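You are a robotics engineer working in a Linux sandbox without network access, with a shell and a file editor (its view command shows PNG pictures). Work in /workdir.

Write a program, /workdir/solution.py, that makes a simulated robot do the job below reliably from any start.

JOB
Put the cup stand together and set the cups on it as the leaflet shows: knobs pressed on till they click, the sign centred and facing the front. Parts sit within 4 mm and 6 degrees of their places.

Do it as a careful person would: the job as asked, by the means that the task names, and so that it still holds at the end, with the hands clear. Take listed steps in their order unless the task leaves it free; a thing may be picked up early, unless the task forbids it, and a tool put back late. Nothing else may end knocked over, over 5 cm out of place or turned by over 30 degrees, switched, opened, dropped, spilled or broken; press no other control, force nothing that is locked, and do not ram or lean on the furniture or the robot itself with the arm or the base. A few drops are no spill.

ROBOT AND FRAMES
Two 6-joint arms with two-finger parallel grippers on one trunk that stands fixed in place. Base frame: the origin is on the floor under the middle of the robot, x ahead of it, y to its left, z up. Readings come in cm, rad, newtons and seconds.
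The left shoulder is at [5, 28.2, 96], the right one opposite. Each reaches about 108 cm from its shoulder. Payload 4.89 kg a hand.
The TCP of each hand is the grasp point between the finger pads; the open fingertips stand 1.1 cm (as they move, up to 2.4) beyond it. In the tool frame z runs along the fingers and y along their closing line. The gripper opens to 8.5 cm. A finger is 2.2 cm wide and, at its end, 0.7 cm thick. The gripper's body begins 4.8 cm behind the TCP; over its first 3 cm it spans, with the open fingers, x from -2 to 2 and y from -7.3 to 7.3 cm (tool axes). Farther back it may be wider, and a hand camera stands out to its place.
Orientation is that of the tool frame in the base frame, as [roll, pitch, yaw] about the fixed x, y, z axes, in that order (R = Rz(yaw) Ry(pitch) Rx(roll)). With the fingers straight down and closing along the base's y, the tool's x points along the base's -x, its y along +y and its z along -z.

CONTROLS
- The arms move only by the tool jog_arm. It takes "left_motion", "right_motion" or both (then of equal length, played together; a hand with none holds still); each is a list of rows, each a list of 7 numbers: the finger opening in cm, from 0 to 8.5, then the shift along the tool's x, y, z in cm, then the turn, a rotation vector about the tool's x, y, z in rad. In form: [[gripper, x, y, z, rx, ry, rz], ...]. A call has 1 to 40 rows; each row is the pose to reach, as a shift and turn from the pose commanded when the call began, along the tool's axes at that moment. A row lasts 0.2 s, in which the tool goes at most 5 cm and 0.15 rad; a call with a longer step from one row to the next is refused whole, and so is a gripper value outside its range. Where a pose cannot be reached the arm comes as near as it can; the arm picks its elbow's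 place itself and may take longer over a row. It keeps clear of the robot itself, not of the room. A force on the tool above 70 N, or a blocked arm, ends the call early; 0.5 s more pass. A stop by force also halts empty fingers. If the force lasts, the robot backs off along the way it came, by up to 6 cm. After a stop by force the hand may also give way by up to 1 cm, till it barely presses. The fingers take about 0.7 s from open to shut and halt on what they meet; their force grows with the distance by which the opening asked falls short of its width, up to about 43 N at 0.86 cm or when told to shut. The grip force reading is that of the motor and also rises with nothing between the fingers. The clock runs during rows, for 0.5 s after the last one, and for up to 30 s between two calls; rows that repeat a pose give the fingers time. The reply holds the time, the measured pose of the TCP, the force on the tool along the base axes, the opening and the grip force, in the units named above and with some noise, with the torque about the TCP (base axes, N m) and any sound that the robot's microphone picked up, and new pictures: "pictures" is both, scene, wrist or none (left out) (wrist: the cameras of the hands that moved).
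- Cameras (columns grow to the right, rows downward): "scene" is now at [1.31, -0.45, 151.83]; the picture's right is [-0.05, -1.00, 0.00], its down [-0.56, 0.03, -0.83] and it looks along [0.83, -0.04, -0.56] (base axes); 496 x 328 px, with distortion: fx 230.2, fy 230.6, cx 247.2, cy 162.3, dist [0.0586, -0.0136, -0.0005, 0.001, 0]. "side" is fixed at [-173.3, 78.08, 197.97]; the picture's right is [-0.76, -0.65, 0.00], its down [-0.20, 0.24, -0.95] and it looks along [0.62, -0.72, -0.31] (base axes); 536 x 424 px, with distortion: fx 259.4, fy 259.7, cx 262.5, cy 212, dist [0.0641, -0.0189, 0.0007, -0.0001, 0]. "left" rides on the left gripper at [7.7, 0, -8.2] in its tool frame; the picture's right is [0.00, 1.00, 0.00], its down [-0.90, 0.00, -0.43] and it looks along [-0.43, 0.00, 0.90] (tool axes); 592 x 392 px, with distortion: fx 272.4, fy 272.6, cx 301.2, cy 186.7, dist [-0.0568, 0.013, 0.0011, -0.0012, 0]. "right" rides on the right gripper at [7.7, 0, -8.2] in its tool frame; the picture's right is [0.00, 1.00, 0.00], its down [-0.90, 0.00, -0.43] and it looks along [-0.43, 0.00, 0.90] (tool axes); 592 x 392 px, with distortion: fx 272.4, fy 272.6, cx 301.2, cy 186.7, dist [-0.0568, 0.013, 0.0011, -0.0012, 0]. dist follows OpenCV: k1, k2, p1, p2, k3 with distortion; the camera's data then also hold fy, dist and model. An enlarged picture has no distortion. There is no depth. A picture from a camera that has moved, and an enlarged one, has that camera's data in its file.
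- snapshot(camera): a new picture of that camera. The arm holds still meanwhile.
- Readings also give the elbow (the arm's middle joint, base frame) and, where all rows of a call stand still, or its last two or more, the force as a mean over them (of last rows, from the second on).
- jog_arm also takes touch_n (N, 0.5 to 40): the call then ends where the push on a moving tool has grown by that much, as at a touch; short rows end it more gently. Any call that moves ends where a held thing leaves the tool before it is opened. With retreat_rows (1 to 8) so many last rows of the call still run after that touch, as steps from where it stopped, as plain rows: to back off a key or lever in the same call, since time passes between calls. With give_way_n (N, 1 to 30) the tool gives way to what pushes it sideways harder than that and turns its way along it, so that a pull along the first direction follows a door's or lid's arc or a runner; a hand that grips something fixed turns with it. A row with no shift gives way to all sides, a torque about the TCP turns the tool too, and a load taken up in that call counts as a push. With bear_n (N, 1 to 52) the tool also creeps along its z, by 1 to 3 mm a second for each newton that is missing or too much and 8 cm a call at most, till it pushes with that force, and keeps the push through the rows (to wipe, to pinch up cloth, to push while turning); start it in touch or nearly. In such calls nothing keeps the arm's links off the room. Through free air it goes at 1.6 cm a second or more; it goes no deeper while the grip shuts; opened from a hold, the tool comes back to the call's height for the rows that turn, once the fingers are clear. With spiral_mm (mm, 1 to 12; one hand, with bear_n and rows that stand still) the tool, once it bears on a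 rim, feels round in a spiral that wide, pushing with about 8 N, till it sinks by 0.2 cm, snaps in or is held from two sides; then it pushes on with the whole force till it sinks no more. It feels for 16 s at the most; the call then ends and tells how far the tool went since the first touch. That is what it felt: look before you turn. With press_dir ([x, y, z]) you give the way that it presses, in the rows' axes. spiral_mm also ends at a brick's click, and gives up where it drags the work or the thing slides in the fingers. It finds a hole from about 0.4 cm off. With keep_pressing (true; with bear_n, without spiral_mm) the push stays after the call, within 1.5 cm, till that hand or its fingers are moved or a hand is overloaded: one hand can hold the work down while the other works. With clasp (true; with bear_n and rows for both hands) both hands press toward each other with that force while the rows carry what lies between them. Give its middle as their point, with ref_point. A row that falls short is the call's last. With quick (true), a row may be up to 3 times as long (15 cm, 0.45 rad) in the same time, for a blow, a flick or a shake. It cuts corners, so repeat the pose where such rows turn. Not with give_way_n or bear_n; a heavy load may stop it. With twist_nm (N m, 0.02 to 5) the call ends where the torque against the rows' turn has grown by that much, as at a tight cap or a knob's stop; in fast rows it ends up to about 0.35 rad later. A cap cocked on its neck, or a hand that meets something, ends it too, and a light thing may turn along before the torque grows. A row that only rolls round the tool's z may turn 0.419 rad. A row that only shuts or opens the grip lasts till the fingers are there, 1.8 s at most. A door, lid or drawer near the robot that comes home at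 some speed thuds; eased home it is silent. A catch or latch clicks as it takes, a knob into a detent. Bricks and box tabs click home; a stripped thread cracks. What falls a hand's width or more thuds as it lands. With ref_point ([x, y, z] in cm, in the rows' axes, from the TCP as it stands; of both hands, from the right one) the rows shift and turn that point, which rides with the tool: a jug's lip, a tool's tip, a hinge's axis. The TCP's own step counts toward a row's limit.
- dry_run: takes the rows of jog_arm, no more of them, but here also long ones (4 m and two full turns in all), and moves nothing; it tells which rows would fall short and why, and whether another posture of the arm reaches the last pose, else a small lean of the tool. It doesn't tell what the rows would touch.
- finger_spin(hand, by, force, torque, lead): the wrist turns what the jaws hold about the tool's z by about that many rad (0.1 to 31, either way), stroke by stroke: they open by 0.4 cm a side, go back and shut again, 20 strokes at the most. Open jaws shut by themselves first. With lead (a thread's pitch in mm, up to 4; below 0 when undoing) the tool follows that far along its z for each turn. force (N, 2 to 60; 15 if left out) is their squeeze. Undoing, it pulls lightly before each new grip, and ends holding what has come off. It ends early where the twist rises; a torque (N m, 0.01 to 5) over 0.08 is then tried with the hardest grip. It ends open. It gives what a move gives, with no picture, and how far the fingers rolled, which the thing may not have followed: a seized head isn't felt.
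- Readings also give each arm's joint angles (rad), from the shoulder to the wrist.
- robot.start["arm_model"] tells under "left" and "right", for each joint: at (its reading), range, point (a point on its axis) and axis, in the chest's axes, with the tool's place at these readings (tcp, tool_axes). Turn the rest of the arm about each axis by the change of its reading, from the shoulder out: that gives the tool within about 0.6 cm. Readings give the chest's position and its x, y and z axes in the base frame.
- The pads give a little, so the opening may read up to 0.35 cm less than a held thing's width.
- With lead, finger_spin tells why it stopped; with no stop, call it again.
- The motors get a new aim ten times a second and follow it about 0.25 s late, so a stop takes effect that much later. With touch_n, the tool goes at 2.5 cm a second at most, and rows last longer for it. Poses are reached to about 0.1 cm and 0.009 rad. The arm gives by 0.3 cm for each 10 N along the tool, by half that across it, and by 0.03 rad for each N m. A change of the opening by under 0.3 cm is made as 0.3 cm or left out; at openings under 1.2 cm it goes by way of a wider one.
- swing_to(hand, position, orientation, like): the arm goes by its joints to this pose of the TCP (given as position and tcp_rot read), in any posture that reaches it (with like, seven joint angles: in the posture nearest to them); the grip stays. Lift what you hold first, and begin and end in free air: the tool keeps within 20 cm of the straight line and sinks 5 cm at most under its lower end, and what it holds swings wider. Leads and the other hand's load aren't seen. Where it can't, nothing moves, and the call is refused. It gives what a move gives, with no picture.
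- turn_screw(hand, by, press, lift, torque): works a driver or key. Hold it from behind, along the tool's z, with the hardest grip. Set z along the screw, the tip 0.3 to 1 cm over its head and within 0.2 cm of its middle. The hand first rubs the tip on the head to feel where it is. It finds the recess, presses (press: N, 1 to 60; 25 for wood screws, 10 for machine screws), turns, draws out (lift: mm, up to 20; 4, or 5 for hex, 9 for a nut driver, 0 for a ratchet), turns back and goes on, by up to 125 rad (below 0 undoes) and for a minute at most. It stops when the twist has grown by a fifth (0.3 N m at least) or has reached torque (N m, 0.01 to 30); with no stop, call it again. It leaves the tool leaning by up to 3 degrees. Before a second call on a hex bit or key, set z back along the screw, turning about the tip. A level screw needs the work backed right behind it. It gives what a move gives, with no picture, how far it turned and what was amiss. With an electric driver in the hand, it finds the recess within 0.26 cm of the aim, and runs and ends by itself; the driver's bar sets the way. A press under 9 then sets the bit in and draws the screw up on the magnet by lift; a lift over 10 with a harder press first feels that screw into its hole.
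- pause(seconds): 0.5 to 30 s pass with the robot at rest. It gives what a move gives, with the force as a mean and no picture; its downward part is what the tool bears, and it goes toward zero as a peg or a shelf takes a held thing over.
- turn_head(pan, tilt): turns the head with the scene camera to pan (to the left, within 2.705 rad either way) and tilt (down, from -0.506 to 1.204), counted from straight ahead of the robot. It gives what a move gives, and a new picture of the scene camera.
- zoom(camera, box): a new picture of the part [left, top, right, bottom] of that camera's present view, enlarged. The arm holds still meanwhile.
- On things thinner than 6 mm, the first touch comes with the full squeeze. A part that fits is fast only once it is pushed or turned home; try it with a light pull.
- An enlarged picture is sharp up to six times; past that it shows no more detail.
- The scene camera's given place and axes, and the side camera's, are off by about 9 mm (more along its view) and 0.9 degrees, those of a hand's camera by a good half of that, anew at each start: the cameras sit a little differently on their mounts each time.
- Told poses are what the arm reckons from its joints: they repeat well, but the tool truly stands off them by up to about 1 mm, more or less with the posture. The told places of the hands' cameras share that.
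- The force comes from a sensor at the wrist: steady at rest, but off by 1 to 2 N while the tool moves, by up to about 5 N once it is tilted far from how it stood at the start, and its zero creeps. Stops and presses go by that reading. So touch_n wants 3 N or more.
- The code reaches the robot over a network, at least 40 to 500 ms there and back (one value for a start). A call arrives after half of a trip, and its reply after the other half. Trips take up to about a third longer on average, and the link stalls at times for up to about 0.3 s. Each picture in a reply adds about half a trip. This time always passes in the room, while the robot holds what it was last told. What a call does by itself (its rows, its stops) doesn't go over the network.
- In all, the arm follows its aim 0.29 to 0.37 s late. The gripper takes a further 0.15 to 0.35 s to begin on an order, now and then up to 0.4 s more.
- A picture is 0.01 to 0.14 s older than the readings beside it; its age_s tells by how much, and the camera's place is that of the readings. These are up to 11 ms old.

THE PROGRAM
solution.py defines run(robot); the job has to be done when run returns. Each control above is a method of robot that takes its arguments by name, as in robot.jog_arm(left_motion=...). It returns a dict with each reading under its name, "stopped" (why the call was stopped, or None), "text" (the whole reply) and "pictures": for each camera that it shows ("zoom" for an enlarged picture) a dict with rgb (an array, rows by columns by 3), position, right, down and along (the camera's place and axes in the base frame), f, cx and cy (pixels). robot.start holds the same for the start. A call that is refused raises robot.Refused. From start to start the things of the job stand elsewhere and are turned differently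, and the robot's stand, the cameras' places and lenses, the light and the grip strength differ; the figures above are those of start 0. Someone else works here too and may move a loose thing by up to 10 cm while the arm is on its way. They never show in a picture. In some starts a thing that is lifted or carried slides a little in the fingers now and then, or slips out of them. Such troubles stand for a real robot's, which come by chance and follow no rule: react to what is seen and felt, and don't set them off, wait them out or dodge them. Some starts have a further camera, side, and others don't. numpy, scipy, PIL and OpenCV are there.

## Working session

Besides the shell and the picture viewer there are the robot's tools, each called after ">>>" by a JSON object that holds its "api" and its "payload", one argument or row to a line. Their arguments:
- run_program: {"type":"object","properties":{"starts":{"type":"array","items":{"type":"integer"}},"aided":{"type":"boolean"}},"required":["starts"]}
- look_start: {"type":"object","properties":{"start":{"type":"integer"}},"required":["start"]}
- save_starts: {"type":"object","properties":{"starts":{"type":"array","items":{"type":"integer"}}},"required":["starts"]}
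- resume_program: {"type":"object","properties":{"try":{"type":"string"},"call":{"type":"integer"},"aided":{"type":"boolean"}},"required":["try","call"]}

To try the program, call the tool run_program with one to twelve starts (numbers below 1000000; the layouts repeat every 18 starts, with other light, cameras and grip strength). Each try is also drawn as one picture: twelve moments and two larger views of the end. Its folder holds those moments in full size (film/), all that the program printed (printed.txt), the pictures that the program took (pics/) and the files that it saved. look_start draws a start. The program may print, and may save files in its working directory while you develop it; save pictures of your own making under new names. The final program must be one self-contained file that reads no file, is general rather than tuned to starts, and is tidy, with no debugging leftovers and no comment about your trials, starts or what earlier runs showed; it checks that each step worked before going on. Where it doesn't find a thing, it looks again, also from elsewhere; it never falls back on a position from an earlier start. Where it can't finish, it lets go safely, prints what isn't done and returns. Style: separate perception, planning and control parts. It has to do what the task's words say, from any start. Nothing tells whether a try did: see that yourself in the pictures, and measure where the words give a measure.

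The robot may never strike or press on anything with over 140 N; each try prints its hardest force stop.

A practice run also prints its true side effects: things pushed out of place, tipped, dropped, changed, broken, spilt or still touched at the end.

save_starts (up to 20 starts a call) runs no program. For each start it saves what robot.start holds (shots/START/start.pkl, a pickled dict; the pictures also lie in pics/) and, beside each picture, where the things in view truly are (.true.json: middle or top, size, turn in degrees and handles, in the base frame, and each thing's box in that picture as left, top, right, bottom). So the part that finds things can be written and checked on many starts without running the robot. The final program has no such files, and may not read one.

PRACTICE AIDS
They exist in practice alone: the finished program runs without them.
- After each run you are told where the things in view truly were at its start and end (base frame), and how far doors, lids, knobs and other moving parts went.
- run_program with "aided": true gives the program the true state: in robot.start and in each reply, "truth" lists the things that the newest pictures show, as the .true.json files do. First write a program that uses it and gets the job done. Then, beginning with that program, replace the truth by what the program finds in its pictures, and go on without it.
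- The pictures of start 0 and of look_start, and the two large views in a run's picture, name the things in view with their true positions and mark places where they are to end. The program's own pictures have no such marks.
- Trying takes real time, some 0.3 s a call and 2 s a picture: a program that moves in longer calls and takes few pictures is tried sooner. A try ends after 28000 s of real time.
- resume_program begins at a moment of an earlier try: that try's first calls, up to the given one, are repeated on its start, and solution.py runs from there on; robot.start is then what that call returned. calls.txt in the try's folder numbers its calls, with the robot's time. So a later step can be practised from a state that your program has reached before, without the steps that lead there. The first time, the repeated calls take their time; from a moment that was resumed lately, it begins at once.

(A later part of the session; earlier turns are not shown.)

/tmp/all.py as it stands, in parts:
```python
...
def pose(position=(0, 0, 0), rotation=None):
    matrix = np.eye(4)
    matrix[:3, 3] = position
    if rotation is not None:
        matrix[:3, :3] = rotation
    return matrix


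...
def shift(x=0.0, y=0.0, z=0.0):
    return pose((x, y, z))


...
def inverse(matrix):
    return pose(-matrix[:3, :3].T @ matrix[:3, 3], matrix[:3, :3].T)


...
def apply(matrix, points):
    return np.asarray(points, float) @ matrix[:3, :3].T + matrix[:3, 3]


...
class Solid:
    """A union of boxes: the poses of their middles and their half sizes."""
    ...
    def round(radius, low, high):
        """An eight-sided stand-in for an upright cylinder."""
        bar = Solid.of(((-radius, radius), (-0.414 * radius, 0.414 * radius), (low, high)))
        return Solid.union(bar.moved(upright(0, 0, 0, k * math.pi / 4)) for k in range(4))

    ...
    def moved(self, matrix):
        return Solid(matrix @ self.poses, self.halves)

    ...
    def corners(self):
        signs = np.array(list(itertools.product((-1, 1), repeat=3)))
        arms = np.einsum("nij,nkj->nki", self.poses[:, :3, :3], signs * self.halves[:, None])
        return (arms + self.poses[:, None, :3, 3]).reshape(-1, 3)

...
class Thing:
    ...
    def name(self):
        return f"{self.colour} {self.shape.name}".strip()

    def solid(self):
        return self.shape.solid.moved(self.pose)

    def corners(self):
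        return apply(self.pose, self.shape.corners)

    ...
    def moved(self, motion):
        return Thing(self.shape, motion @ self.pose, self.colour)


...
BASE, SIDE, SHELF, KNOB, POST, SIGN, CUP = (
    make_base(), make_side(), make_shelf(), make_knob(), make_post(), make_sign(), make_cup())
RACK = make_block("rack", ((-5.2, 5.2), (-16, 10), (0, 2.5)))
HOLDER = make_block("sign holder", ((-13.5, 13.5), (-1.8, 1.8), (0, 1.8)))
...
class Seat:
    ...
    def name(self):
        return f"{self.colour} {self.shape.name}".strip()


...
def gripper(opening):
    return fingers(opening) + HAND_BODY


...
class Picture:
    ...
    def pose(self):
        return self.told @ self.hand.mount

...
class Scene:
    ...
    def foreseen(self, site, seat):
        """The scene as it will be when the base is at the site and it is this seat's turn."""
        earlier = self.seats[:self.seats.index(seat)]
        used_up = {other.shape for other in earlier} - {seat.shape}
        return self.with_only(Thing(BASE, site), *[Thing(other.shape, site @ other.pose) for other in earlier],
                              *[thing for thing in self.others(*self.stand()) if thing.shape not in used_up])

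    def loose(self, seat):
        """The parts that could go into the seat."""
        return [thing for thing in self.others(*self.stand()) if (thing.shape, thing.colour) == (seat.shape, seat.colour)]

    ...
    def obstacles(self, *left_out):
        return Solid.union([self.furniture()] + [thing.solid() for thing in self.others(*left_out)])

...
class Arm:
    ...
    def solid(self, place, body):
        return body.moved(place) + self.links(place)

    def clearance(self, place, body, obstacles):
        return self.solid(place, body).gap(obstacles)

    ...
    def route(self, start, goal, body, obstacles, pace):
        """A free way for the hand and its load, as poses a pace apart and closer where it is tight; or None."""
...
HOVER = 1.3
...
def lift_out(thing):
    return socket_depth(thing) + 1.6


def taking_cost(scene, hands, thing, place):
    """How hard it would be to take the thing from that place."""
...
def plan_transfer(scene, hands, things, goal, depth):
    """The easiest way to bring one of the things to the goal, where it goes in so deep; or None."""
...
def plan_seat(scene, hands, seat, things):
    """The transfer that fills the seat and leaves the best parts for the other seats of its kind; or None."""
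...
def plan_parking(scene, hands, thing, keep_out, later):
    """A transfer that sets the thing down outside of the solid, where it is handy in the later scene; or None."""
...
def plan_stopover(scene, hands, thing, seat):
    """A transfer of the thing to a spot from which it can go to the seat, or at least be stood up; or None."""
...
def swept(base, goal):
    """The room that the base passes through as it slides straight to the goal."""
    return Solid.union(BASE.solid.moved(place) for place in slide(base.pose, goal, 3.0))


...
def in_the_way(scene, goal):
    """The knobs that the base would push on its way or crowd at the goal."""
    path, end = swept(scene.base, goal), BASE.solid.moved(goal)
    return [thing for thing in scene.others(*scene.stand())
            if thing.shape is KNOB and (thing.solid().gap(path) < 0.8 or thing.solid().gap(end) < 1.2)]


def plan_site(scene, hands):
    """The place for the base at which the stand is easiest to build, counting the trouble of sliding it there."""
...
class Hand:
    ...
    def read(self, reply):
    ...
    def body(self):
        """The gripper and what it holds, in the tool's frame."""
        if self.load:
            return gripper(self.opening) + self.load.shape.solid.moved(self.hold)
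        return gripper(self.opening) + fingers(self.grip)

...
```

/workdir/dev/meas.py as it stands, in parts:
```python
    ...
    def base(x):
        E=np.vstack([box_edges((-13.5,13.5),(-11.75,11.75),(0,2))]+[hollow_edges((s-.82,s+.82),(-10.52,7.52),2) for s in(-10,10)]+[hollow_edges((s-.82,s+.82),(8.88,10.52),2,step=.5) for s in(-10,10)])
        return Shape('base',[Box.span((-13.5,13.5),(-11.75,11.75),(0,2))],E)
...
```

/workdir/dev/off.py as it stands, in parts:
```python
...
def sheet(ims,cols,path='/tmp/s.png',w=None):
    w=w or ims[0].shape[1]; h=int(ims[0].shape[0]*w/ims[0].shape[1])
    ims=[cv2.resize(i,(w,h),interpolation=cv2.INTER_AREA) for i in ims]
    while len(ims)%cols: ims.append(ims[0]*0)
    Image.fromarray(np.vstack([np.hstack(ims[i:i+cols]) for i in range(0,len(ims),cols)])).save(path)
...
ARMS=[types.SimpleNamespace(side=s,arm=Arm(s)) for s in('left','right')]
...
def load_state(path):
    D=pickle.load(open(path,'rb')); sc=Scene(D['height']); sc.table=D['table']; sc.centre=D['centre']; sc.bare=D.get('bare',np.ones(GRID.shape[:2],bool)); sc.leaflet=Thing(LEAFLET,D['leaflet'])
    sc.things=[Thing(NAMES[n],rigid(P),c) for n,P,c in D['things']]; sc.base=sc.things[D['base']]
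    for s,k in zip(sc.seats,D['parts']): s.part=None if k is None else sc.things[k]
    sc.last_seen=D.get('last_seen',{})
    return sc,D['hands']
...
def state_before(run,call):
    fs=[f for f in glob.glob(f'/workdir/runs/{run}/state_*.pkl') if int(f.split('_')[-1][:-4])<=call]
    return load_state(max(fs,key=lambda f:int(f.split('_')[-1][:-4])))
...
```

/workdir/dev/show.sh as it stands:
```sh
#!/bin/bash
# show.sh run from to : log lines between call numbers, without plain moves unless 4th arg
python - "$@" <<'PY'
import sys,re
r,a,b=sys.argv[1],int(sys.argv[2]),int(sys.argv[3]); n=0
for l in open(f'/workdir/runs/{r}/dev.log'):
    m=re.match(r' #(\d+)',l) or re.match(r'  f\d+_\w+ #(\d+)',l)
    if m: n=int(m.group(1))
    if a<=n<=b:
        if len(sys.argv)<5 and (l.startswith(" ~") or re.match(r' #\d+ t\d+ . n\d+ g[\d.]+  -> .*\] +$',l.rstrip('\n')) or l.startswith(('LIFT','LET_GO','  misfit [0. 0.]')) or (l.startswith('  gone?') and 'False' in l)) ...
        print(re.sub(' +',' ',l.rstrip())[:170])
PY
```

```bash
cd /workdir && dev/show.sh 024_start170 103 116 all | cut -c1-150; echo; dev/show.sh 023_start166 299 310 all | cut -c1-150; echo; dev/show.sh 022_start149 119 128 all | cut -c1-150; echo;  dev/show.sh 024_start177 381 398 all | cut -c1-190; echo; dev/show.sh 024_start178 125 130 all | cut -c1-150
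```

```text
 #103 t279 l n6 g3.5 {'touch_n': 12.5} -> [71.11 6.65 80.09] op 3.48 F [0.3, -0.4, 0.1] T [0.07, 0.05, 0.01]
 f014_knob #104 sup 1.00/1.00 n 24 d [-0.05 0.09 0. 0. 0. -2.63] OK
 #105 t280 l n3 g3.5 -> [71. 6.64 78.69] op 3.48 F [0.0, 0.4, 1.0] T [-0.05, 0.0, 0.02]
 #106 t283 l n7 g3.5 {'touch_n': 5.0} -> [71.02 6.67 75.7 ] op 3.48 F [0.1, 0.3, 0.2] T [-0.04, 0.03, 0.0]
 #107 t284 l n1 g0.0 -> [71.02 6.67 75.71] op 1.72 F [0.2, 0.2, 0.9] T [-0.04, 0.04, 0.0]
LIFT
 #108 t287 l n7 g0.0 -> [71.01 6.67 78.68] op 1.72 F [0.0, -0.1, 0.2] T [0.01, 0.02, -0.01]
PUT_DOWN [69.6 42. 73.02]
 #109 t294 l n29 g0.0 -> [69.6 41.97 81.77] op 1.44 F [0.0, -0.1, 0.4] T [0.01, 0.01, 0.0]
 #110 t296 l n3 g0.0 {'touch_n': 12.5} -> [69.57 41.97 76.95] op 1.44 F [0.1, -0.4, 0.3] T [0.05, 0.03, 0.03]
SETBACK the knob has left the fingers
 #112 t298 l n1 g0.0 -> [69.56 41.97 76.95] op 1.44 F [0.0, -0.2, 0.3] T [0.03, 0.0, 0.02]
LAY_DOWN
 #113 t304 l n24 g0.0 -> [67.79 7.2 81.52] op 1.44 F [-0.2, 0.1, -0.4] T [0.02, 0.01, 0.0]
 #114 t306 l n2 g0.0 {'touch_n': 12.5} -> [67.62 7.2 78.7 ] op 1.44 F [0.5, -0.4, 0.6] T [0.07, 0.07, 0.01]
 #115 t309 l n14 g0.0 {'touch_n': 5.0} -> [67.68 7.17 75.29] op 1.44 F [0.5, 0.4, 0.8] T [-0.05, 0.04, 0.01] stopped in row 14 (left hand): TOUCH
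 #116 t312 l n1 g2.1 -> [67.65 7.26 75.31] op 2.2 F [0.3, 0.0, 0.1] T [0.0, 0.05, 0.0]

 #299 t769 r n6 g3.5 {'touch_n': 12.5} -> [65.18 -9.24 80.13] op 3.47 F [0.9, -0.6, -0.5] T [0.1, 0.13, 0.03]
 f078_knob #300 sup 1.00/1.00 n 24 d [-0.04 -0.09 0. 0. 0. -2.24] OK
 #301 t770 r n3 g3.5 -> [65.07 -9.25 78.66] op 3.47 F [0.5, -1.0, -0.4] T [0.16, 0.07, 0.04]
 #302 t772 r n7 g3.5 {'touch_n': 5.0} -> [65.06 -9.23 75.67] op 3.47 F [0.6, 0.0, 0.0] T [0.02, 0.06, 0.03]
 #303 t774 r n1 g0.0 -> [65.06 -9.23 75.68] op 1.76 F [0.4, -0.2, 0.3] T [0.05, 0.04, 0.05]
LIFT
 #304 t776 r n7 g0.0 -> [65.07 -9.24 78.68] op 1.76 F [0.4, -0.7, -0.8] T [0.1, 0.04, 0.0]
 #305 t780 r n16 g0.0 -> [ 81.42 -12.79 89.84] op 1.47 F [-0.1, -0.5, -0.4] T [0.07, -0.02, 0.03]
 #306 t782 r n2 g0.0 {'touch_n': 12.5} -> [ 81.53 -12.69 86.89] op 1.47 F [0.7, -0.7, 0.3] T [0.11, 0.07, 0.03]
LINE_UP knob [10. -1.5 8.9]
SETBACK the knob has left the fingers
LAY_DOWN
 #308 t783 r n1 g0.0 -> [ 81.53 -12.7 86.91] op 1.47 F [0.5, -0.8, -0.2] T [0.11, 0.05, 0.02]
LAY_DOWN
 #309 t788 r n20 g0.0 -> [70.1 17.66 89.83] op 1.47 F [0.1, -1.3, -0.6] T [0.19, 0.02, 0.02]
 #310 t794 r n6 g0.0 {'touch_n': 12.5} -> [69.97 17.58 78.63] op 1.47 F [0.3, -0.8, 0.0] T [0.14, 0.04, 0.04]

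 f017_knob #119 sup 1.00/1.00 n 24 d [-0.04 -0.02 0. 0. 0. 0.7 ] OK
 #120 t325 r n3 g3.5 -> [ 79.14 -22.32 78.71] op 3.48 F [0.1, 0.3, -0.2] T [-0.06, 0.01, 0.01]
 #121 t326 r n6 g3.5 {'touch_n': 5.0} -> [ 79.17 -22.36 75.77] op 3.48 F [0.3, 0.1, -0.2] T [-0.02, 0.04, 0.01]
 #122 t328 r n1 g0.0 -> [ 79.16 -22.36 75.77] op 1.77 F [0.3, 0.4, 0.1] T [-0.06, 0.04, 0.0]
LIFT
 #123 t330 r n7 g0.0 -> [ 79.18 -22.37 78.74] op 1.77 F [0.4, 0.5, -0.6] T [-0.07, 0.06, 0.0]
PUT_DOWN [ 73.6 -54. 73.08]
 #124 t338 r n35 g0.0 -> [ 73.54 -53.93 84.65] op 1.37 F [0.2, 0.1, -0.3] T [-0.03, 0.04, 0.0]
 #125 t342 r n6 g0.0 {'touch_n': 12.5} -> [ 73.61 -54.08 77.1 ] op 1.37 F [0.1, 0.5, 0.0] T [-0.08, 0.03, 0.01]
SETBACK the knob has left the fingers
LAY_DOWN
 #127 t343 r n1 g0.0 -> [ 73.6 -54.07 77.1 ] op 1.37 F [0.1, 0.4, 0.0] T [-0.07, 0.02, 0.01]
 #128 t344 r n1 g3.5 -> [ 73.6 -54.07 77.1 ] op 3.55 F [0.2, 0.4, 0.3] T [-0.07, 0.04, 0.01]

 #381 t1022 l n2 g3.5 {'touch_n': 12.5} -> [65.75 31.55 80.21] op 3.55 F [0.5, 0.5, 0.0] T [-0.07, 0.06, 0.04]
 f081_knob #382 sup 1.00/1.00 n 24 d [-0.08 -0.04 0. 0. 0. -3.19] OK
 #383 t1024 l n3 g3.5 -> [65.67 31.58 78.64] op 3.55 F [0.3, 0.3, 0.1] T [-0.05, 0.02, 0.03]
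 #384 t1026 l n6 g3.5 {'touch_n': 5.0} -> [65.63 31.57 75.65] op 3.55 F [0.6, 0.9, -0.2] T [-0.12, 0.06, 0.03]
 #385 t1027 l n1 g0.0 -> [65.63 31.57 75.66] op 1.76 F [0.7, 0.7, -0.1] T [-0.09, 0.07, 0.03]
LIFT
 #386 t1030 l n7 g0.0 -> [65.61 31.59 78.7 ] op 1.76 F [0.4, 0.4, -0.5] T [-0.06, 0.04, 0.02]
 #387 t1037 l n32 g0.0 -> [ 67.05 -17.17 89.15] op 1.73 F [0.4, 0.7, 0.1] T [-0.11, 0.05, 0.02]
 #388 t1040 l n3 g0.0 {'touch_n': 12.5} -> [ 67.18 -17.11 83.39] op 1.73 F [0.6, 0.5, -0.2] T [-0.1, 0.06, 0.03]
LINE_UP knob [10. -7.5 5.4]
 f082_heldknob #389 sup 1.00/1.00 n 8 d [-0.25 0. 0.59 -0. -8.61 -0. ] OK
 f083_base #389 sup 0.92/0.88 n 89 d [ 0.07 0. 0. 0. 0. -0.24] OK
 #390 t1046 l n19 g0.0 -> [ 67.19 -17.14 83.94] op 1.73 F [0.4, 0.6, 0.1] T [-0.1, 0.05, 0.04]
 #391 t1047 l n2 g0.0 -> [ 67.19 -17.14 83.94] op 1.73 F [0.4, 0.8, 0.2] T [-0.13, 0.04, 0.04]
 #392 t1048 l n2 g0.0 -> [ 67.21 -17.23 84.06] op 1.73 F [0.9, 0.3, 0.1] T [-0.06, 0.12, 0.04]
 f084_heldknob #393 sup 1.00/1.00 n 8 d [ 0. -0.01 0.01 0. -0. 0. ] OK
 f085_base #393 sup 0.88/0.83 n 73 d [ 0.02 -0.01 0. 0. 0. -0.15] OK
 #394 t1050 l n2 g0.0 -> [ 67.21 -17.24 83.97] op 1.73 F [0.2, 0.3, 0.3] T [-0.06, 0.0, 0.05]
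 #395 t1052 l n2 g0.0 -> [ 67.23 -17.14 83.96] op 1.73 F [0.5, 0.0, 0.2] T [-0.01, 0.04, 0.03]
 #396 t1053 l n2 g0.0 -> [ 67.14 -17.12 83.98] op 1.73 F [0.7, 0.1, 0.1] T [-0.03, 0.06, 0.04]
INSERT knob [10. -7.5 5.4]
 #397 t1058 l n31 g0.0 {'touch_n': 5.0} -> [ 67.14 -17.17 82.04] op 1.73 F [0.4, 0.2, 2.3] T [-0.02, 0.06, 0.04] stopped in row 20 (left hand): TOUCH
 #398 t1060 l n5 g0.0 {'bear_n': 12} -> [ 67.12 -17.19 81.94] op 1.73 F [-2.2, 1.7, 11.9] T [0.05, 0.04, 0.03]

 #125 t352 l n3 g3.5 -> [74.42 -5.38 78.67] op 3.51 F [-0.3, 0.0, 0.2] T [0.0, -0.06, 0.0]
 #126 t353 l n6 g3.5 {'touch_n': 5.0} -> [74.42 -5.49 75.7 ] op 3.51 F [0.4, 0.0, 0.3] T [0.01, 0.03, -0.01]
 #127 t355 l n1 g0.0 -> [74.41 -5.41 75.7 ] op 1.77 F [-0.2, 0.3, -0.1] T [-0.03, -0.06, -0.02]
LIFT
 #128 t357 l n7 g0.0 -> [74.43 -5.41 78.66] op 1.77 F [-0.1, -0.1, -0.5] T [0.02, -0.03, -0.02]
PUT_DOWN [70.4 35.2 73.03]
 #129 t360 l n24 g0.0 -> [73.15 7. 81.67] op 0.0 F [0.3, -0.3, 0.3] T [0.07, 0.02, -0.01] stopped in row 9 (left hand): the held thing left the tool
SETBACK stopped in row 9 (left hand): the held thing left the tool; the commanded pose is now the measured one
 #130 t361 l n1 g0.0 -> [73.15 7. 81.67] op 0.0 F [0.4, 0.0, -0.1] T [0.01, 0.03, -0.02]
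```

```bash
cd /workdir && cat > /tmp/kop.py <<'E'
import re,glob,collections
runs=sorted(glob.glob('runs/02[34]_*'))
for r in runs:
    L=open(r+'/dev.log').read().split('\n'); out=[]; cur=None
    for l in L:
        m=re.match(r'(BRING|SET_ASIDE) (?:red |white |green )?(\w+) .*tilt (\S+)',l)
        if m:
            cur=[m.group(1)[0]+m.group(3)[1:]] if m.group(2)=='knob' else None
            if cur: out.append(cur)
        m=re.match(r' #(\d+) t(\d+) . n\d+ g0.0 .* op (\S+)',l)
        if m and cur is not None: cur.append(float(m.group(3)))
    print(r[5:],' '.join(f"{c[0]}:{c[1]:.2f}/{min(c[1:]):.2f}" for c in out if len(c)>1 and min(c[1:])<1.765))
E
python /tmp/kop.py; ls runs/024_start170 | grep heldknob
```

```text
023_start158 S.00:1.71/1.71 B.00:1.77/1.71 B.00:1.77/0.00
023_start159 S.00:1.76/1.76 S.00:1.76/1.76 S.00:1.71/1.71 S.15:1.76/1.76 S.00:1.76/1.76 B.15:1.76/1.71 B.00:1.71/1.71 B.00:1.76/1.76 B.00:1.76/1.76 B.00:1.76/1.76 B.00:1.71/1.71
023_start160 S.00:1.73/1.73 B.15:1.77/1.73 B.00:1.77/1.73 B.00:1.77/1.73
023_start161 B.00:1.73/1.73
023_start162 
023_start163 S.00:1.71/1.71 S.00:1.77/1.71 B.00:1.71/1.71
023_start164 S.00:1.76/1.76 B.00:1.76/1.72 B.00:1.76/1.76 B.00:1.79/1.76 B.00:1.76/1.76 B.00:1.76/1.76
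023_start165 S.00:1.73/1.73 S.00:1.73/1.73 B.00:1.73/1.73
023_start166 S.00:1.76/1.76 S.00:1.76/1.76 S.00:1.76/1.76 B.15:1.76/1.76 B.00:1.79/1.76 B.00:1.76/1.47 B.00:1.76/1.76 S.77:1.76/1.76 B.00:1.73/1.73 B.00:1.73/1.73
023_start167 S.00:1.71/1.71 B.00:1.71/1.71 B.00:1.71/1.71
023_start168 S.00:1.72/1.72 S.00:1.76/1.76 S.00:1.76/1.76 S.00:1.76/1.76 B.00:1.76/1.72 B.00:1.76/1.76 B.00:1.76/1.76 B.00:1.76/1.72 B.00:1.76/1.76 B.00:1.72/1.72
023_start169 S.00:1.76/1.76 S.00:1.76/1.76 S.00:1.76/1.76 S.15:1.76/1.76 S.00:1.76/1.76 B.15:1.76/1.76 B.00:1.76/1.76 B.00:1.76/1.76 B.00:1.76/1.73 B.00:1.73/1.73
024_start170 S.00:1.72/1.72 S.00:1.76/1.76 S.00:1.76/1.76 S.00:1.72/1.44 S.77:1.76/1.76 S.00:1.72/1.72 B.00:1.76/1.76 B.00:1.72/1.72 B.00:1.76/1.76 B.00:1.72/1.72 B.00:1.76/1.76 B.00:1.72/1.72
024_start171 B.00:1.77/1.72
024_start172 S.00:1.71/1.71 B.00:1.77/1.71
024_start173 S.00:1.72/1.72 S.00:1.76/1.76 B.00:1.76/1.76 B.00:1.80/1.76 B.00:1.80/1.76 B.00:1.76/1.76
024_start174 S.00:1.73/1.73 B.15:1.73/1.73 B.00:1.77/1.73 B.00:1.73/1.73
024_start175 S.00:1.75/1.75 S.00:1.75/1.75 B.00:1.75/1.75 B.30:1.75/1.75 B.00:1.75/1.75 B.30:1.75/1.73 B.00:1.80/1.75 B.15:1.75/1.75
024_start176 S.00:1.80/0.00 S.00:1.80/0.00 S.00:1.76/1.76 S.00:1.76/1.76
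024_start177 S.00:1.76/1.76 S.00:1.76/1.76 S.00:1.76/1.76 S.00:1.73/1.73 S.00:1.76/1.76 S.00:1.76/1.76 B.00:1.76/1.76 B.00:1.76/1.73 B.00:1.76/1.76 B.00:1.76/1.76 B.00:1.80/1.76 B.00:1.76/1.73
024_start178 S.00:1.77/0.00 B.00:1.77/1.71
024_start179 S.00:1.71/1.71 B.00:1.71/1.71
024_start180 S.15:1.77/0.00
024_start181 S.00:1.80/1.76 S.00:1.76/1.76 B.00:1.80/1.76 B.00:1.72/1.72 B.15:1.76/1.76
f003_heldknob.jpg
f006_heldknob.jpg
f009_heldknob.jpg
f012_heldknob.jpg
f036_heldknob.jpg
f039_heldknob.jpg
f089_heldknob.jpg
f092_heldknob.jpg
f095_heldknob.jpg
f097_heldknob.jpg
f100_heldknob.jpg
f103_heldknob.jpg
f106_heldknob.jpg
```

```bash
cd /workdir && cat dev/t_plan.py; cat dev/sub.py; sed -n 1,200p dev/src/a_geometry.py
```

```text
exec(open('/workdir/dev/off.py').read())
SC=load_scenes()
def tilt(t): return round(math.acos(-t.grip.pose[2,2]),2)
for k,sc in SC.items():
    if len(sys.argv)>1 and k not in sys.argv[1:]: continue
    t0=time.time(); g=plan_site(sc,ARMS); way=in_the_way(sc,g)
    print(k,six(sc.base.pose)[[0,1,5]],'->',six(g)[[0,1,5]],'park',len(way),round(time.time()-t0,1),'s')
    later=sc.foreseen(g,sc.steps[2][-1])
    for th in sorted(sc.loose(sc.steps[2][-1]),key=lambda t:t.pose[0,3]):
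        if not(th in way or taking_cost(later,ARMS,th,th.pose)>6): continue
        t=plan_parking(sc,ARMS,th,swept(sc.base,g),later)
        if not t: print('  NO PARK'); continue
        th.pose=t.goal; print(' ',t.goal[:2,3].round(),round(t.cost),end='')
    t=plan_slide(sc,ARMS,g); print('  slide',t and (t.hand.side,t.grip.pose[:2,3],round(t.cost,1)))
    sc.base.pose=g; out=[]
    for seat in sc.seats:
        t=plan_seat(sc,ARMS,seat,sc.loose(seat))
        if not t:
            t=min(filter(None,[plan_stopover(sc,ARMS,x,seat) for x in sc.loose(seat)]),key=lambda t:t.cost,default=None)
            if not t: out.append(seat.name+' NONE'); continue
            t.thing.pose=t.goal; out.append('STOP'); t=plan_transfer(sc,ARMS,sc.loose(seat),g@seat.pose,seat.depth)
        a=t.hand.arm; body=gripper(t.grip.width)+t.thing.shape.solid.moved(inverse(t.grip.pose))
        r=a.route(shift(z=lift_out(t.thing))@t.start@t.grip.pose,shift(z=seat.depth+HOVER)@t.goal@t.grip.pose,body,sc.obstacles(t.thing),2)
        out.append(f"{seat.shape.name[:3]}{t.hand.side[0].upper()} {t.cost:.0f}/{tilt(t)}/{len(r) if r else 'NOROUTE'}")
        t.thing.pose=t.goal; seat.part=t.thing
    print('  ',' '.join(out),round(time.time()-t0,1),'s')
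def sub(p,*pairs):
    p='/workdir/dev/'+p; s=open(p).read()
    for a,b in pairs:
        assert s.count(a)>=1,(p,a)
        s=s.replace(a,b)
    open(p,'w').write(s)
def between(p,a,b,new):
    p='/workdir/dev/'+p; s=open(p).read(); i=s.index(a); j=s.index(b,i) if b else len(s)
    open(p,'w').write(s[:i]+new+s[j:])
"""Puts the cup stand together and sets the cups on it.

Lengths are in cm, angles in rad, forces in N.  A pose is a 4 x 4 matrix.
The file has five parts: geometry, perception, planning, control and the job.
"""
import collections
import contextlib
import copy
import functools
import itertools
import math
from dataclasses import dataclass, field

import cv2
import numpy as np
from scipy.spatial.transform import Rotation

# =============================================================================
# GEOMETRY
# =============================================================================

UP = np.array([0.0, 0.0, 1.0])
QUARTER = math.pi / 2


def pose(position=(0, 0, 0), rotation=None):
    matrix = np.eye(4)
    matrix[:3, 3] = position
    if rotation is not None:
        matrix[:3, :3] = rotation
    return matrix


def turn(vector):
    """The rotation matrix of a rotation vector."""
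    return cv2.Rodrigues(np.asarray(vector, float))[0]


def turn_vector(rotation):
    return Rotation.from_matrix(rotation).as_rotvec()


def twist(vector):
    """The pose of a shift and a rotation vector."""
    return pose(vector[:3], turn(vector[3:6]))


def shift(x=0.0, y=0.0, z=0.0):
    return pose((x, y, z))


def upright(x, y, z, yaw=0.0):
    return pose((x, y, z), turn((0, 0, yaw)))


def inverse(matrix):
    return pose(-matrix[:3, :3].T @ matrix[:3, 3], matrix[:3, :3].T)


def rigid(matrix):
    """The pose without the skew that rounding leaves."""
    u, _, v = np.linalg.svd(matrix[:3, :3])
    return pose(matrix[:3, 3], u @ v)


def apply(matrix, points):
    return np.asarray(points, float) @ matrix[:3, :3].T + matrix[:3, 3]


def about(pivot, motion):
    """The motion, given in the pivot's frame, in the frame of the room."""
    return pivot @ motion @ inverse(pivot)


def yaw_of(matrix):
    return math.atan2(matrix[1, 0], matrix[0, 0])


def lean_of(matrix):
    return math.acos(np.clip(matrix[2, 2], -1, 1))


def wrap(angle, period=2 * math.pi):
    return (angle + period / 2) % period - period / 2


def norm(vector):
    return float(np.linalg.norm(vector))


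def unit(vectors):
    vectors = np.asarray(vectors, float)
    return vectors / np.maximum(np.linalg.norm(vectors, axis=-1, keepdims=True), 1e-9)


def apart(a, b):
    """The distance between two poses, seen from above."""
    return norm(a[:2, 3] - b[:2, 3])


@dataclass
class Solid:
    """A union of boxes: the poses of their middles and their half sizes."""
    poses: np.ndarray
    halves: np.ndarray

    @staticmethod
    def of(*spans):
        """From the x, y and z ranges of each box."""
        spans = np.array(spans, float).reshape(-1, 3, 2)
        poses = np.tile(np.eye(4), (len(spans), 1, 1))
        poses[:, :3, 3] = spans.mean(2)
        return Solid(poses, np.abs(spans[..., 1] - spans[..., 0]) / 2)

    @staticmethod
    def round(radius, low, high):
        """An eight-sided stand-in for an upright cylinder."""
        bar = Solid.of(((-radius, radius), (-0.414 * radius, 0.414 * radius), (low, high)))
        return Solid.union(bar.moved(upright(0, 0, 0, k * math.pi / 4)) for k in range(4))

    @staticmethod
    def union(solids):
        solids = [Solid.of(), *solids]
        return Solid(np.concatenate([s.poses for s in solids]), np.concatenate([s.halves for s in solids]))

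    def __add__(self, other):
        return Solid.union((self, other))

    def moved(self, matrix):
        return Solid(matrix @ self.poses, self.halves)

    def grown(self, margin):
        return Solid(self.poses, self.halves + margin)

    def corners(self):
        signs = np.array(list(itertools.product((-1, 1), repeat=3)))
        arms = np.einsum("nij,nkj->nki", self.poses[:, :3, :3], signs * self.halves[:, None])
        return (arms + self.poses[:, None, :3, 3]).reshape(-1, 3)

    def contains(self, points):
        local = (points - self.poses[:, None, :3, 3]) @ self.poses[:, :3, :3]
        return (np.abs(local) <= self.halves[:, None]).all(-1).any(0)

    def hides(self, eye, points):
        """For each point, whether a box lies between it and the eye."""
        start = np.einsum("ni,nij->nj", eye - self.poses[:, :3, 3], self.poses[:, :3, :3])[:, None]
        ray = (points - eye) @ self.poses[:, :3, :3]
        ray = np.where(np.abs(ray) < 1e-9, 1e-9, ray)
        a, b = (-self.halves[:, None] - start) / ray, (self.halves[:, None] - start) / ray
        enter, leave = np.minimum(a, b).max(-1), np.maximum(a, b).min(-1)
        return ((enter < leave) & (enter < 1) & (leave > 0)).any(0)

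    def gap(self, other, enough=5.0):
        """The clearance from another solid, below zero where they overlap."""
        def extent(solid):
            return np.einsum("nij,nj->ni", np.abs(solid.poses[:, :3, :3]), solid.halves)

        offset = other.poses[None, :, :3, 3] - self.poses[:, None, :3, 3]
        i, j = np.nonzero((np.abs(offset) - extent(self)[:, None] - extent(other)[None]).max(-1) < enough)
        if not len(i):
            return enough
        a, b = self.poses[i, :3, :3], other.poses[j, :3, :3]
        a_rows, b_rows = a.transpose(0, 2, 1), b.transpose(0, 2, 1)
        axes = unit(np.hstack([a_rows, b_rows, np.cross(a_rows[:, :, None], b_rows[:, None]).reshape(-1, 9, 3)]))
        split = (np.abs(axes @ offset[i, j, :, None]) - np.abs(axes @ a) @ self.halves[i, :, None]
                 - np.abs(axes @ b) @ other.halves[j, :, None])[..., 0]
        split[np.linalg.norm(axes, axis=2) < 0.5] = -np.inf
        return min(enough, float(split.max(1).min()))


# An edge sample is one row: its middle, half of its extent, the normals of the
# two faces that meet there, a vector to its outer side, the tone of that side
# (1 lighter, -1 darker, 0 either) and its weight.
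MID, EXTENT, FACE_A, FACE_B, OUTWARD = (slice(k, k + 3) for k in range(0, 15, 3))
TONE, WEIGHT = 15, 16


def edge(a, b, face_a, face_b, outward=None, tone=0, weight=1.0, step=0.8):
    a, b = np.array(a, float), np.array(b, float)
    length = norm(b - a)
    count = max(1, round(length / step))
    trim = min(0.12 / length, 0.2)
    rows = np.zeros((count, 17))
    rows[:, MID] = a + (trim + (np.arange(count)[:, None] + 0.5) / count * (1 - 2 * trim)) * (b - a)
    rows[:, EXTENT] = (b - a) * (1 - 2 * trim) / count * 0.45
    rows[:, FACE_A], rows[:, FACE_B] = face_a, face_b
    rows[:, OUTWARD] = unit(np.add(face_a, face_b) if outward is None else outward)
    rows[:, TONE], rows[:, WEIGHT] = tone, weight
    return rows


def prism_edges(outline, axis, low, high, tone=0, step=0.8, bevel=0.0):
    """Edges of an anticlockwise outline that is drawn out along a coordinate axis."""
    def lift(point, height):
        return np.roll([height, *point], axis)

    rows = []
    outline = np.array(outline, float)
    ways = unit(np.roll(outline, -1, 0) - outline)
    faces = [lift((way[1], -way[0]), 0) for way in ways]
```

```bash
cd /workdir && ls runs/024_start176/ | grep -v "^f[0-9]"; ls runs/024_start176/film | head -20
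```

```text
calls.txt
dev.log
film
film.png
pics
printed.txt
scene.pkl
solution.py
state_117.pkl
state_149.pkl
state_197.pkl
state_229.pkl
state_273.pkl
state_325.pkl
state_34.pkl
state_351.pkl
state_379.pkl
state_398.pkl
state_414.pkl
state_432.pkl
state_441.pkl
state_461.pkl
state_471.pkl
state_503.pkl
state_70.pkl
state_78.pkl
00_0s.png
01_42s.png
02_88s.png
03_157s.png
04_198s.png
05_309s.png
06_392s.png
07_587s.png
08_760s.png
09_1045s.png
10_1227s.png
11_1389s.png
```

```bash
cd /workdir && cp -r dev/src /tmp/src_pre25 && cat > dev/t_low.py <<'E'
exec(open('/workdir/dev/off.py').read())
import os
RUNS=[f'023_start{k}' for k in (164,165,166,167,168,169)]+[f'024_start{k}' for k in range(170,182)]
if len(sys.argv)>2: RUNS=[r for r in RUNS if r[-3:] in sys.argv[2:]] if sys.argv[2] not in 'ab' else RUNS[sys.argv[2]=='b'::2]
def draw(im,th,col):
    for P,h in zip(th.solid().poses,th.solid().halves):
        c=cv2.convexHull(px(Solid(P[None],h[None]).corners())); cv2.fillConvexPoly(im,c,col)
def px(p): return np.round(np.c_[(62-p[:,1])*4,(112-p[:,0])*4]).astype(np.int32)
def carry(sc,t,depth):
    a=t.hand.arm; body=gripper(t.grip.width)+t.thing.shape.solid.moved(inverse(t.grip.pose))
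    s,g=shift(z=lift_out(t.thing))@t.start@t.grip.pose,shift(z=depth+HOVER)@t.goal@t.grip.pose
    t0=time.time()
    r=a.route(s,g,body,sc.obstacles(t.thing),2,*([sc.height] if a.route.__code__.co_argcount>6 else []))
    if r is None: return None,None,0,0
    h=np.array([body.moved(p).corners()[:,2].min()-sc.height for p in r])
    return np.array(r)[:,:3,3],h,min(a.clearance(p,body,sc.obstacles(t.thing)) for p in r[:-2] or r),time.time()-t0
ims=[]; stats=collections.defaultdict(list)
for run in RUNS:
    f=min(glob.glob(f'/workdir/runs/{run}/state_*.pkl'),key=lambda f:int(f.split('_')[-1][:-4])); sc,_=load_state(f)
    t0=time.time(); g=plan_site(sc,ARMS); way=in_the_way(sc,g); im=np.full((230,520,3),255,np.uint8)
    im[:]=200; cv2.fillConvexPoly(im,px(sc.table),(255,255,255))
    cv2.polylines(im,[cv2.convexHull(px(apply(g,BASE.corners)))],True,(160,120,60))
    for th in sc.things: draw(im,th,{KNOB:(0,0,0),CUP:(0,170,0),RACK:(190,190,230),HOLDER:(190,190,230),BASE:(230,200,150)}.get(th.shape,(150,90,40)))
    later=sc.foreseen(g,sc.steps[2][-1]); out=[]
    def note(kind,t,depth,col):
        p,h,gap,dt=carry(sc,t,depth)
        if p is None: out.append(kind+'NOROUTE'); return
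        early=h[:10].mean(); stats[kind].append((h.max(),early,len(h),gap,dt)); out.append(f'{kind}{early:.0f}/{h.max():.0f}')
        if col:
            for a,b,z in zip(px(p),px(p)[1:],h[1:]): cv2.line(im,tuple(map(int,a)),tuple(map(int,b)),col if z<7.5 else (255,0,0),1)
            cv2.circle(im,tuple(map(int,px(p)[-1])),4,col,1)
    for th in sorted(sc.loose(sc.steps[2][-1]),key=lambda t:t.pose[0,3]):
        if not(th in way or taking_cost(later,ARMS,th,th.pose)>6): continue
        t1=time.time(); t=plan_parking(sc,ARMS,th,swept(sc.base,g),later); stats['tpark'].append((time.time()-t1,)*5)
        if not t: out.append('NOPARK'); continue
        note('p',t,0,(0,0,255)); th.pose=t.goal
    sc.base.pose=g
    for seat in sc.seats if sys.argv[1]=='all' else []:
        t=plan_seat(sc,ARMS,seat,sc.loose(seat))
        if not t:
            t=min(filter(None,[plan_stopover(sc,ARMS,x,seat) for x in sc.loose(seat)]),key=lambda t:t.cost,default=None)
            if not t: out.append(seat.name+' NONE'); continue
            t.thing.pose=t.goal; out.append('STOP'); t=plan_transfer(sc,ARMS,sc.loose(seat),g@seat.pose,seat.depth)
        note(seat.shape.name[:2],t,seat.depth,(0,160,200) if seat.shape is KNOB else None)
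        t.thing.pose=t.goal; seat.part=t.thing
    cv2.putText(im,run[-3:],(5,20),0,.6,(0,0,0)); ims.append(im)
    print(run[-3:],' '.join(out),round(time.time()-t0),'s',flush=True)
for k,v in stats.items(): v=np.array(v); print(k,len(v),'top,early,rows,gap,time: mean',v.mean(0),'max',v.max(0),'min gap',v[:,3].min().round(2))
sheet(ims,3,f'/tmp/low_{sys.argv[2] if len(sys.argv)>2 else ""}.png')
E
(python dev/t_low.py all a > /tmp/la.txt & python dev/t_low.py all b > /tmp/lb.txt; wait); cat /tmp/la.txt /tmp/lb.txt
```

```text
164 p6/6 p6/6 si7/7 si14/23 sh13/18 sh11/17 sh13/18 kn12/18 kn13/18 kn11/14 kn11/14 kn9/11 kn7/8 po13/19 po14/23 si13/24 cu13/17 cu13/20 cu11/13 cu9/10 cu9/10 cu7/7 42 s
166 p6/6 p6/6 p6/6 p6/6 p3/3 p6/6 si7/7 si13/23 sh13/18 sh13/17 sh13/18 kn12/18 kn12/18 kn11/14 kn12/17 kn11/14 kn11/14 po14/24 po13/18 si13/24 cu13/20 cu13/20 cu9/10 cu8/10 cu7/7 cu9/10 48 s
168 p6/6 p6/6 p6/6 p6/6 p6/6 p6/6 si7/7 si14/23 sh13/18 sh11/17 sh12/18 kn13/18 kn12/18 kn11/14 kn11/17 kn10/11 kn11/14 po13/19 po13/18 si13/24 cu13/17 cu13/20 cu8/10 cu9/10 cu7/7 cu9/10 51 s
170 p6/6 p6/6 p6/6 p8/9 p6/6 p6/6 si7/7 si14/23 sh13/18 sh13/17 sh13/18 kn13/18 kn13/18 kn11/14 kn13/17 kn9/11 kn11/14 po14/24 po13/18 si13/24 cu13/20 cu13/20 cu8/10 cu9/10 cu7/7 cu9/10 52 s
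172 p6/6 p8/9 p6/6 p6/6 p6/6 p6/6 si7/7 si13/23 sh12/18 sh13/17 sh12/18 kn13/18 kn12/18 kn11/14 kn10/14 kn10/11 kn11/14 po13/19 po13/18 si13/24 cu13/17 cu13/17 cu9/10 cu9/10 cu6/7 cu8/10 50 s
174 p5/6 p5/6 si7/7 si14/23 sh13/18 sh11/17 sh13/18 kn12/18 kn12/18 kn11/14 kn10/14 kn9/11 kn9/11 po13/19 po7/7 si13/24 cu13/20 cu13/17 cu11/13 cu8/20 cu6/7 cu8/10 46 s
176 p6/6 p6/6 p6/6 p13/17 p6/6 p6/6 si9/10 si14/23 sh13/18 sh13/17 sh13/18 kn13/18 kn12/25 kn11/14 kn11/14 kn11/14 kn8/11 po13/18 po13/18 si13/24 cu13/17 cu13/20 cu9/10 cu9/10 cu9/10 cu9/10 45 s
178 p6/6 p6/6 p6/6 p13/17 p6/6 p6/6 si7/7 si13/23 sh12/18 sh13/17 sh13/18 kn13/18 kn14/21 kn11/14 kn11/14 kn10/11 kn11/14 po13/19 po13/18 si13/24 cu11/17 cu13/17 cu8/10 cu9/13 cu7/7 cu9/10 42 s
180 p6/6 p6/6 p11/13 p11/13 p6/6 p14/22 si7/7 si14/23 sh13/18 sh13/17 sh13/18 kn13/18 kn11/25 kn13/17 kn11/14 kn12/27 kn9/14 po13/19 po13/18 si13/24 cu13/20 cu13/20 cu9/10 cu8/10 cu9/10 cu7/7 61 s
tpark 46 top,early,rows,gap,time: mean [1.42 1.42 1.42 1.42 1.42] max [4.89 4.89 4.89 4.89 4.89] min gap 0.39
p 46 top,early,rows,gap,time: mean [ 7.2   6.57 23.35  2.43  0.14] max [22.   13.9  50.    3.16  0.43] min gap 1.19
si 27 top,early,rows,gap,time: mean [18.08 11.27 28.85  2.11  0.14] max [23.7  14.1  34.    2.6   0.26] min gap 0.48
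sh 27 top,early,rows,gap,time: mean [17.53 12.46 41.78  2.29  0.24] max [17.7  12.9  59.    4.11  0.38] min gap 1.73
kn 54 top,early,rows,gap,time: mean [15.42 11.25 26.94  2.34  0.15] max [26.7  13.62 50.    4.3   0.36] min gap 1.19
po 18 top,early,rows,gap,time: mean [18.55 12.92 66.89  1.24  0.8 ] max [23.63 14.1  87.    1.4   2.06] min gap 0.73
cu 54 top,early,rows,gap,time: mean [12.66  9.87 41.59  1.43  0.46] max [20.2  13.41 62.    2.45  0.7 ] min gap 0.52
165 p13/17 p3/3 p8/22 p6/6 p6/6 p6/6 si14/23 si13/23 sh13/18 sh13/17 sh13/18 kn13/18 kn13/25 kn11/14 kn14/25 kn11/14 kn11/14 po13/18 po13/18 si13/24 cu13/17 cu13/20 cu9/10 cu9/10 cu9/10 cu7/7 58 s
167 p6/6 p8/9 p6/6 p6/6 p6/6 p8/9 si7/7 si14/23 sh13/18 sh13/17 sh9/18 kn12/25 kn11/25 kn11/14 kn10/17 kn11/14 kn11/14 po13/19 po13/18 si13/24 cu13/20 cu12/17 cu8/10 cu9/10 cu7/7 cu7/7 55 s
169 p5/6 p6/6 p6/6 p8/9 p6/6 p6/6 si9/10 si14/23 sh12/18 sh13/17 sh12/18 kn13/18 kn12/18 kn11/14 kn11/14 kn11/14 kn11/14 po12/24 po13/18 si13/24 cu13/17 cu13/20 cu8/10 cu9/10 cu7/7 cu9/10 55 s
171 p6/6 p6/6 p6/6 p12/17 p8/22 si14/23 si7/7 sh13/18 sh12/17 sh13/18 kn13/18 kn11/18 kn13/17 kn13/17 kn10/14 kn8/22 po13/18 po13/18 si13/24 cu13/17 cu13/17 cu8/10 cu10/13 cu9/10 cu9/10 47 s
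173 p6/6 p5/6 p6/6 si7/7 si14/23 sh12/18 sh13/17 sh13/18 kn13/18 kn12/18 kn11/14 kn11/14 kn9/11 kn7/8 po13/18 po13/18 si13/24 cu13/20 cu13/17 cu11/13 cu11/13 cu7/7 cu9/10 46 s
175 p6/6 p6/6 p6/6 p6/6 p7/9 si14/23 si14/23 sh12/18 sh13/17 sh13/18 kn13/18 kn13/18 kn13/17 kn13/17 kn8/22 kn9/18 po13/18 po13/18 si13/24 cu13/17 cu11/17 cu11/13 cu9/13 cu9/10 cu9/10 52 s
177 p6/6 p6/6 p6/6 p6/6 p10/13 p6/6 si7/7 si14/23 sh10/18 sh13/17 sh13/18 kn13/18 kn9/25 kn13/17 kn11/17 kn11/14 kn11/14 po13/18 po13/18 si13/24 cu13/20 cu13/17 cu9/10 cu11/13 cu6/7 cu9/10 54 s
179 p6/6 p6/6 p5/6 p3/3 p6/6 p6/6 si7/7 si14/23 sh13/18 sh11/17 sh13/18 kn12/18 kn13/18 kn11/14 kn11/14 kn10/11 kn10/14 po13/19 po13/18 si13/24 cu13/20 cu13/20 cu9/10 cu9/10 cu7/7 cu9/10 49 s
181 p6/6 p8/9 p5/6 p6/6 p6/6 si7/7 si14/23 sh13/18 sh13/17 sh13/18 kn12/18 kn8/25 kn11/14 kn12/17 kn11/14 kn11/14 po13/18 po13/18 si13/24 cu13/20 cu11/20 cu9/10 cu9/10 cu7/7 cu9/10 45 s
tpark 48 top,early,rows,gap,time: mean [1.73 1.73 1.73 1.73 1.73] max [6.34 6.34 6.34 6.34 6.34] min gap 0.42
p 48 top,early,rows,gap,time: mean [ 7.46  6.35 24.29  2.19  0.17] max [22.   12.8  49.    3.58  0.56] min gap 1.04
si 27 top,early,rows,gap,time: mean [19.26 11.83 34.04  2.16  0.16] max [23.7  14.1  57.    2.6   0.26] min gap 0.8
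sh 27 top,early,rows,gap,time: mean [17.53 12.27 38.85  2.32  0.23] max [17.7  12.9  47.    4.3   0.36] min gap 1.2
kn 54 top,early,rows,gap,time: mean [16.64 11.26 29.06  2.23  0.17] max [25.2  13.62 49.    4.3   0.39] min gap 1.08
po 18 top,early,rows,gap,time: mean [18.48 13.11 65.06  1.3   0.65] max [23.68 13.2  90.    1.4   0.85] min gap 0.71
cu 54 top,early,rows,gap,time: mean [12.59  9.91 41.17  1.4   0.46] max [19.7  13.41 63.    2.45  0.93] min gap 0.52
```

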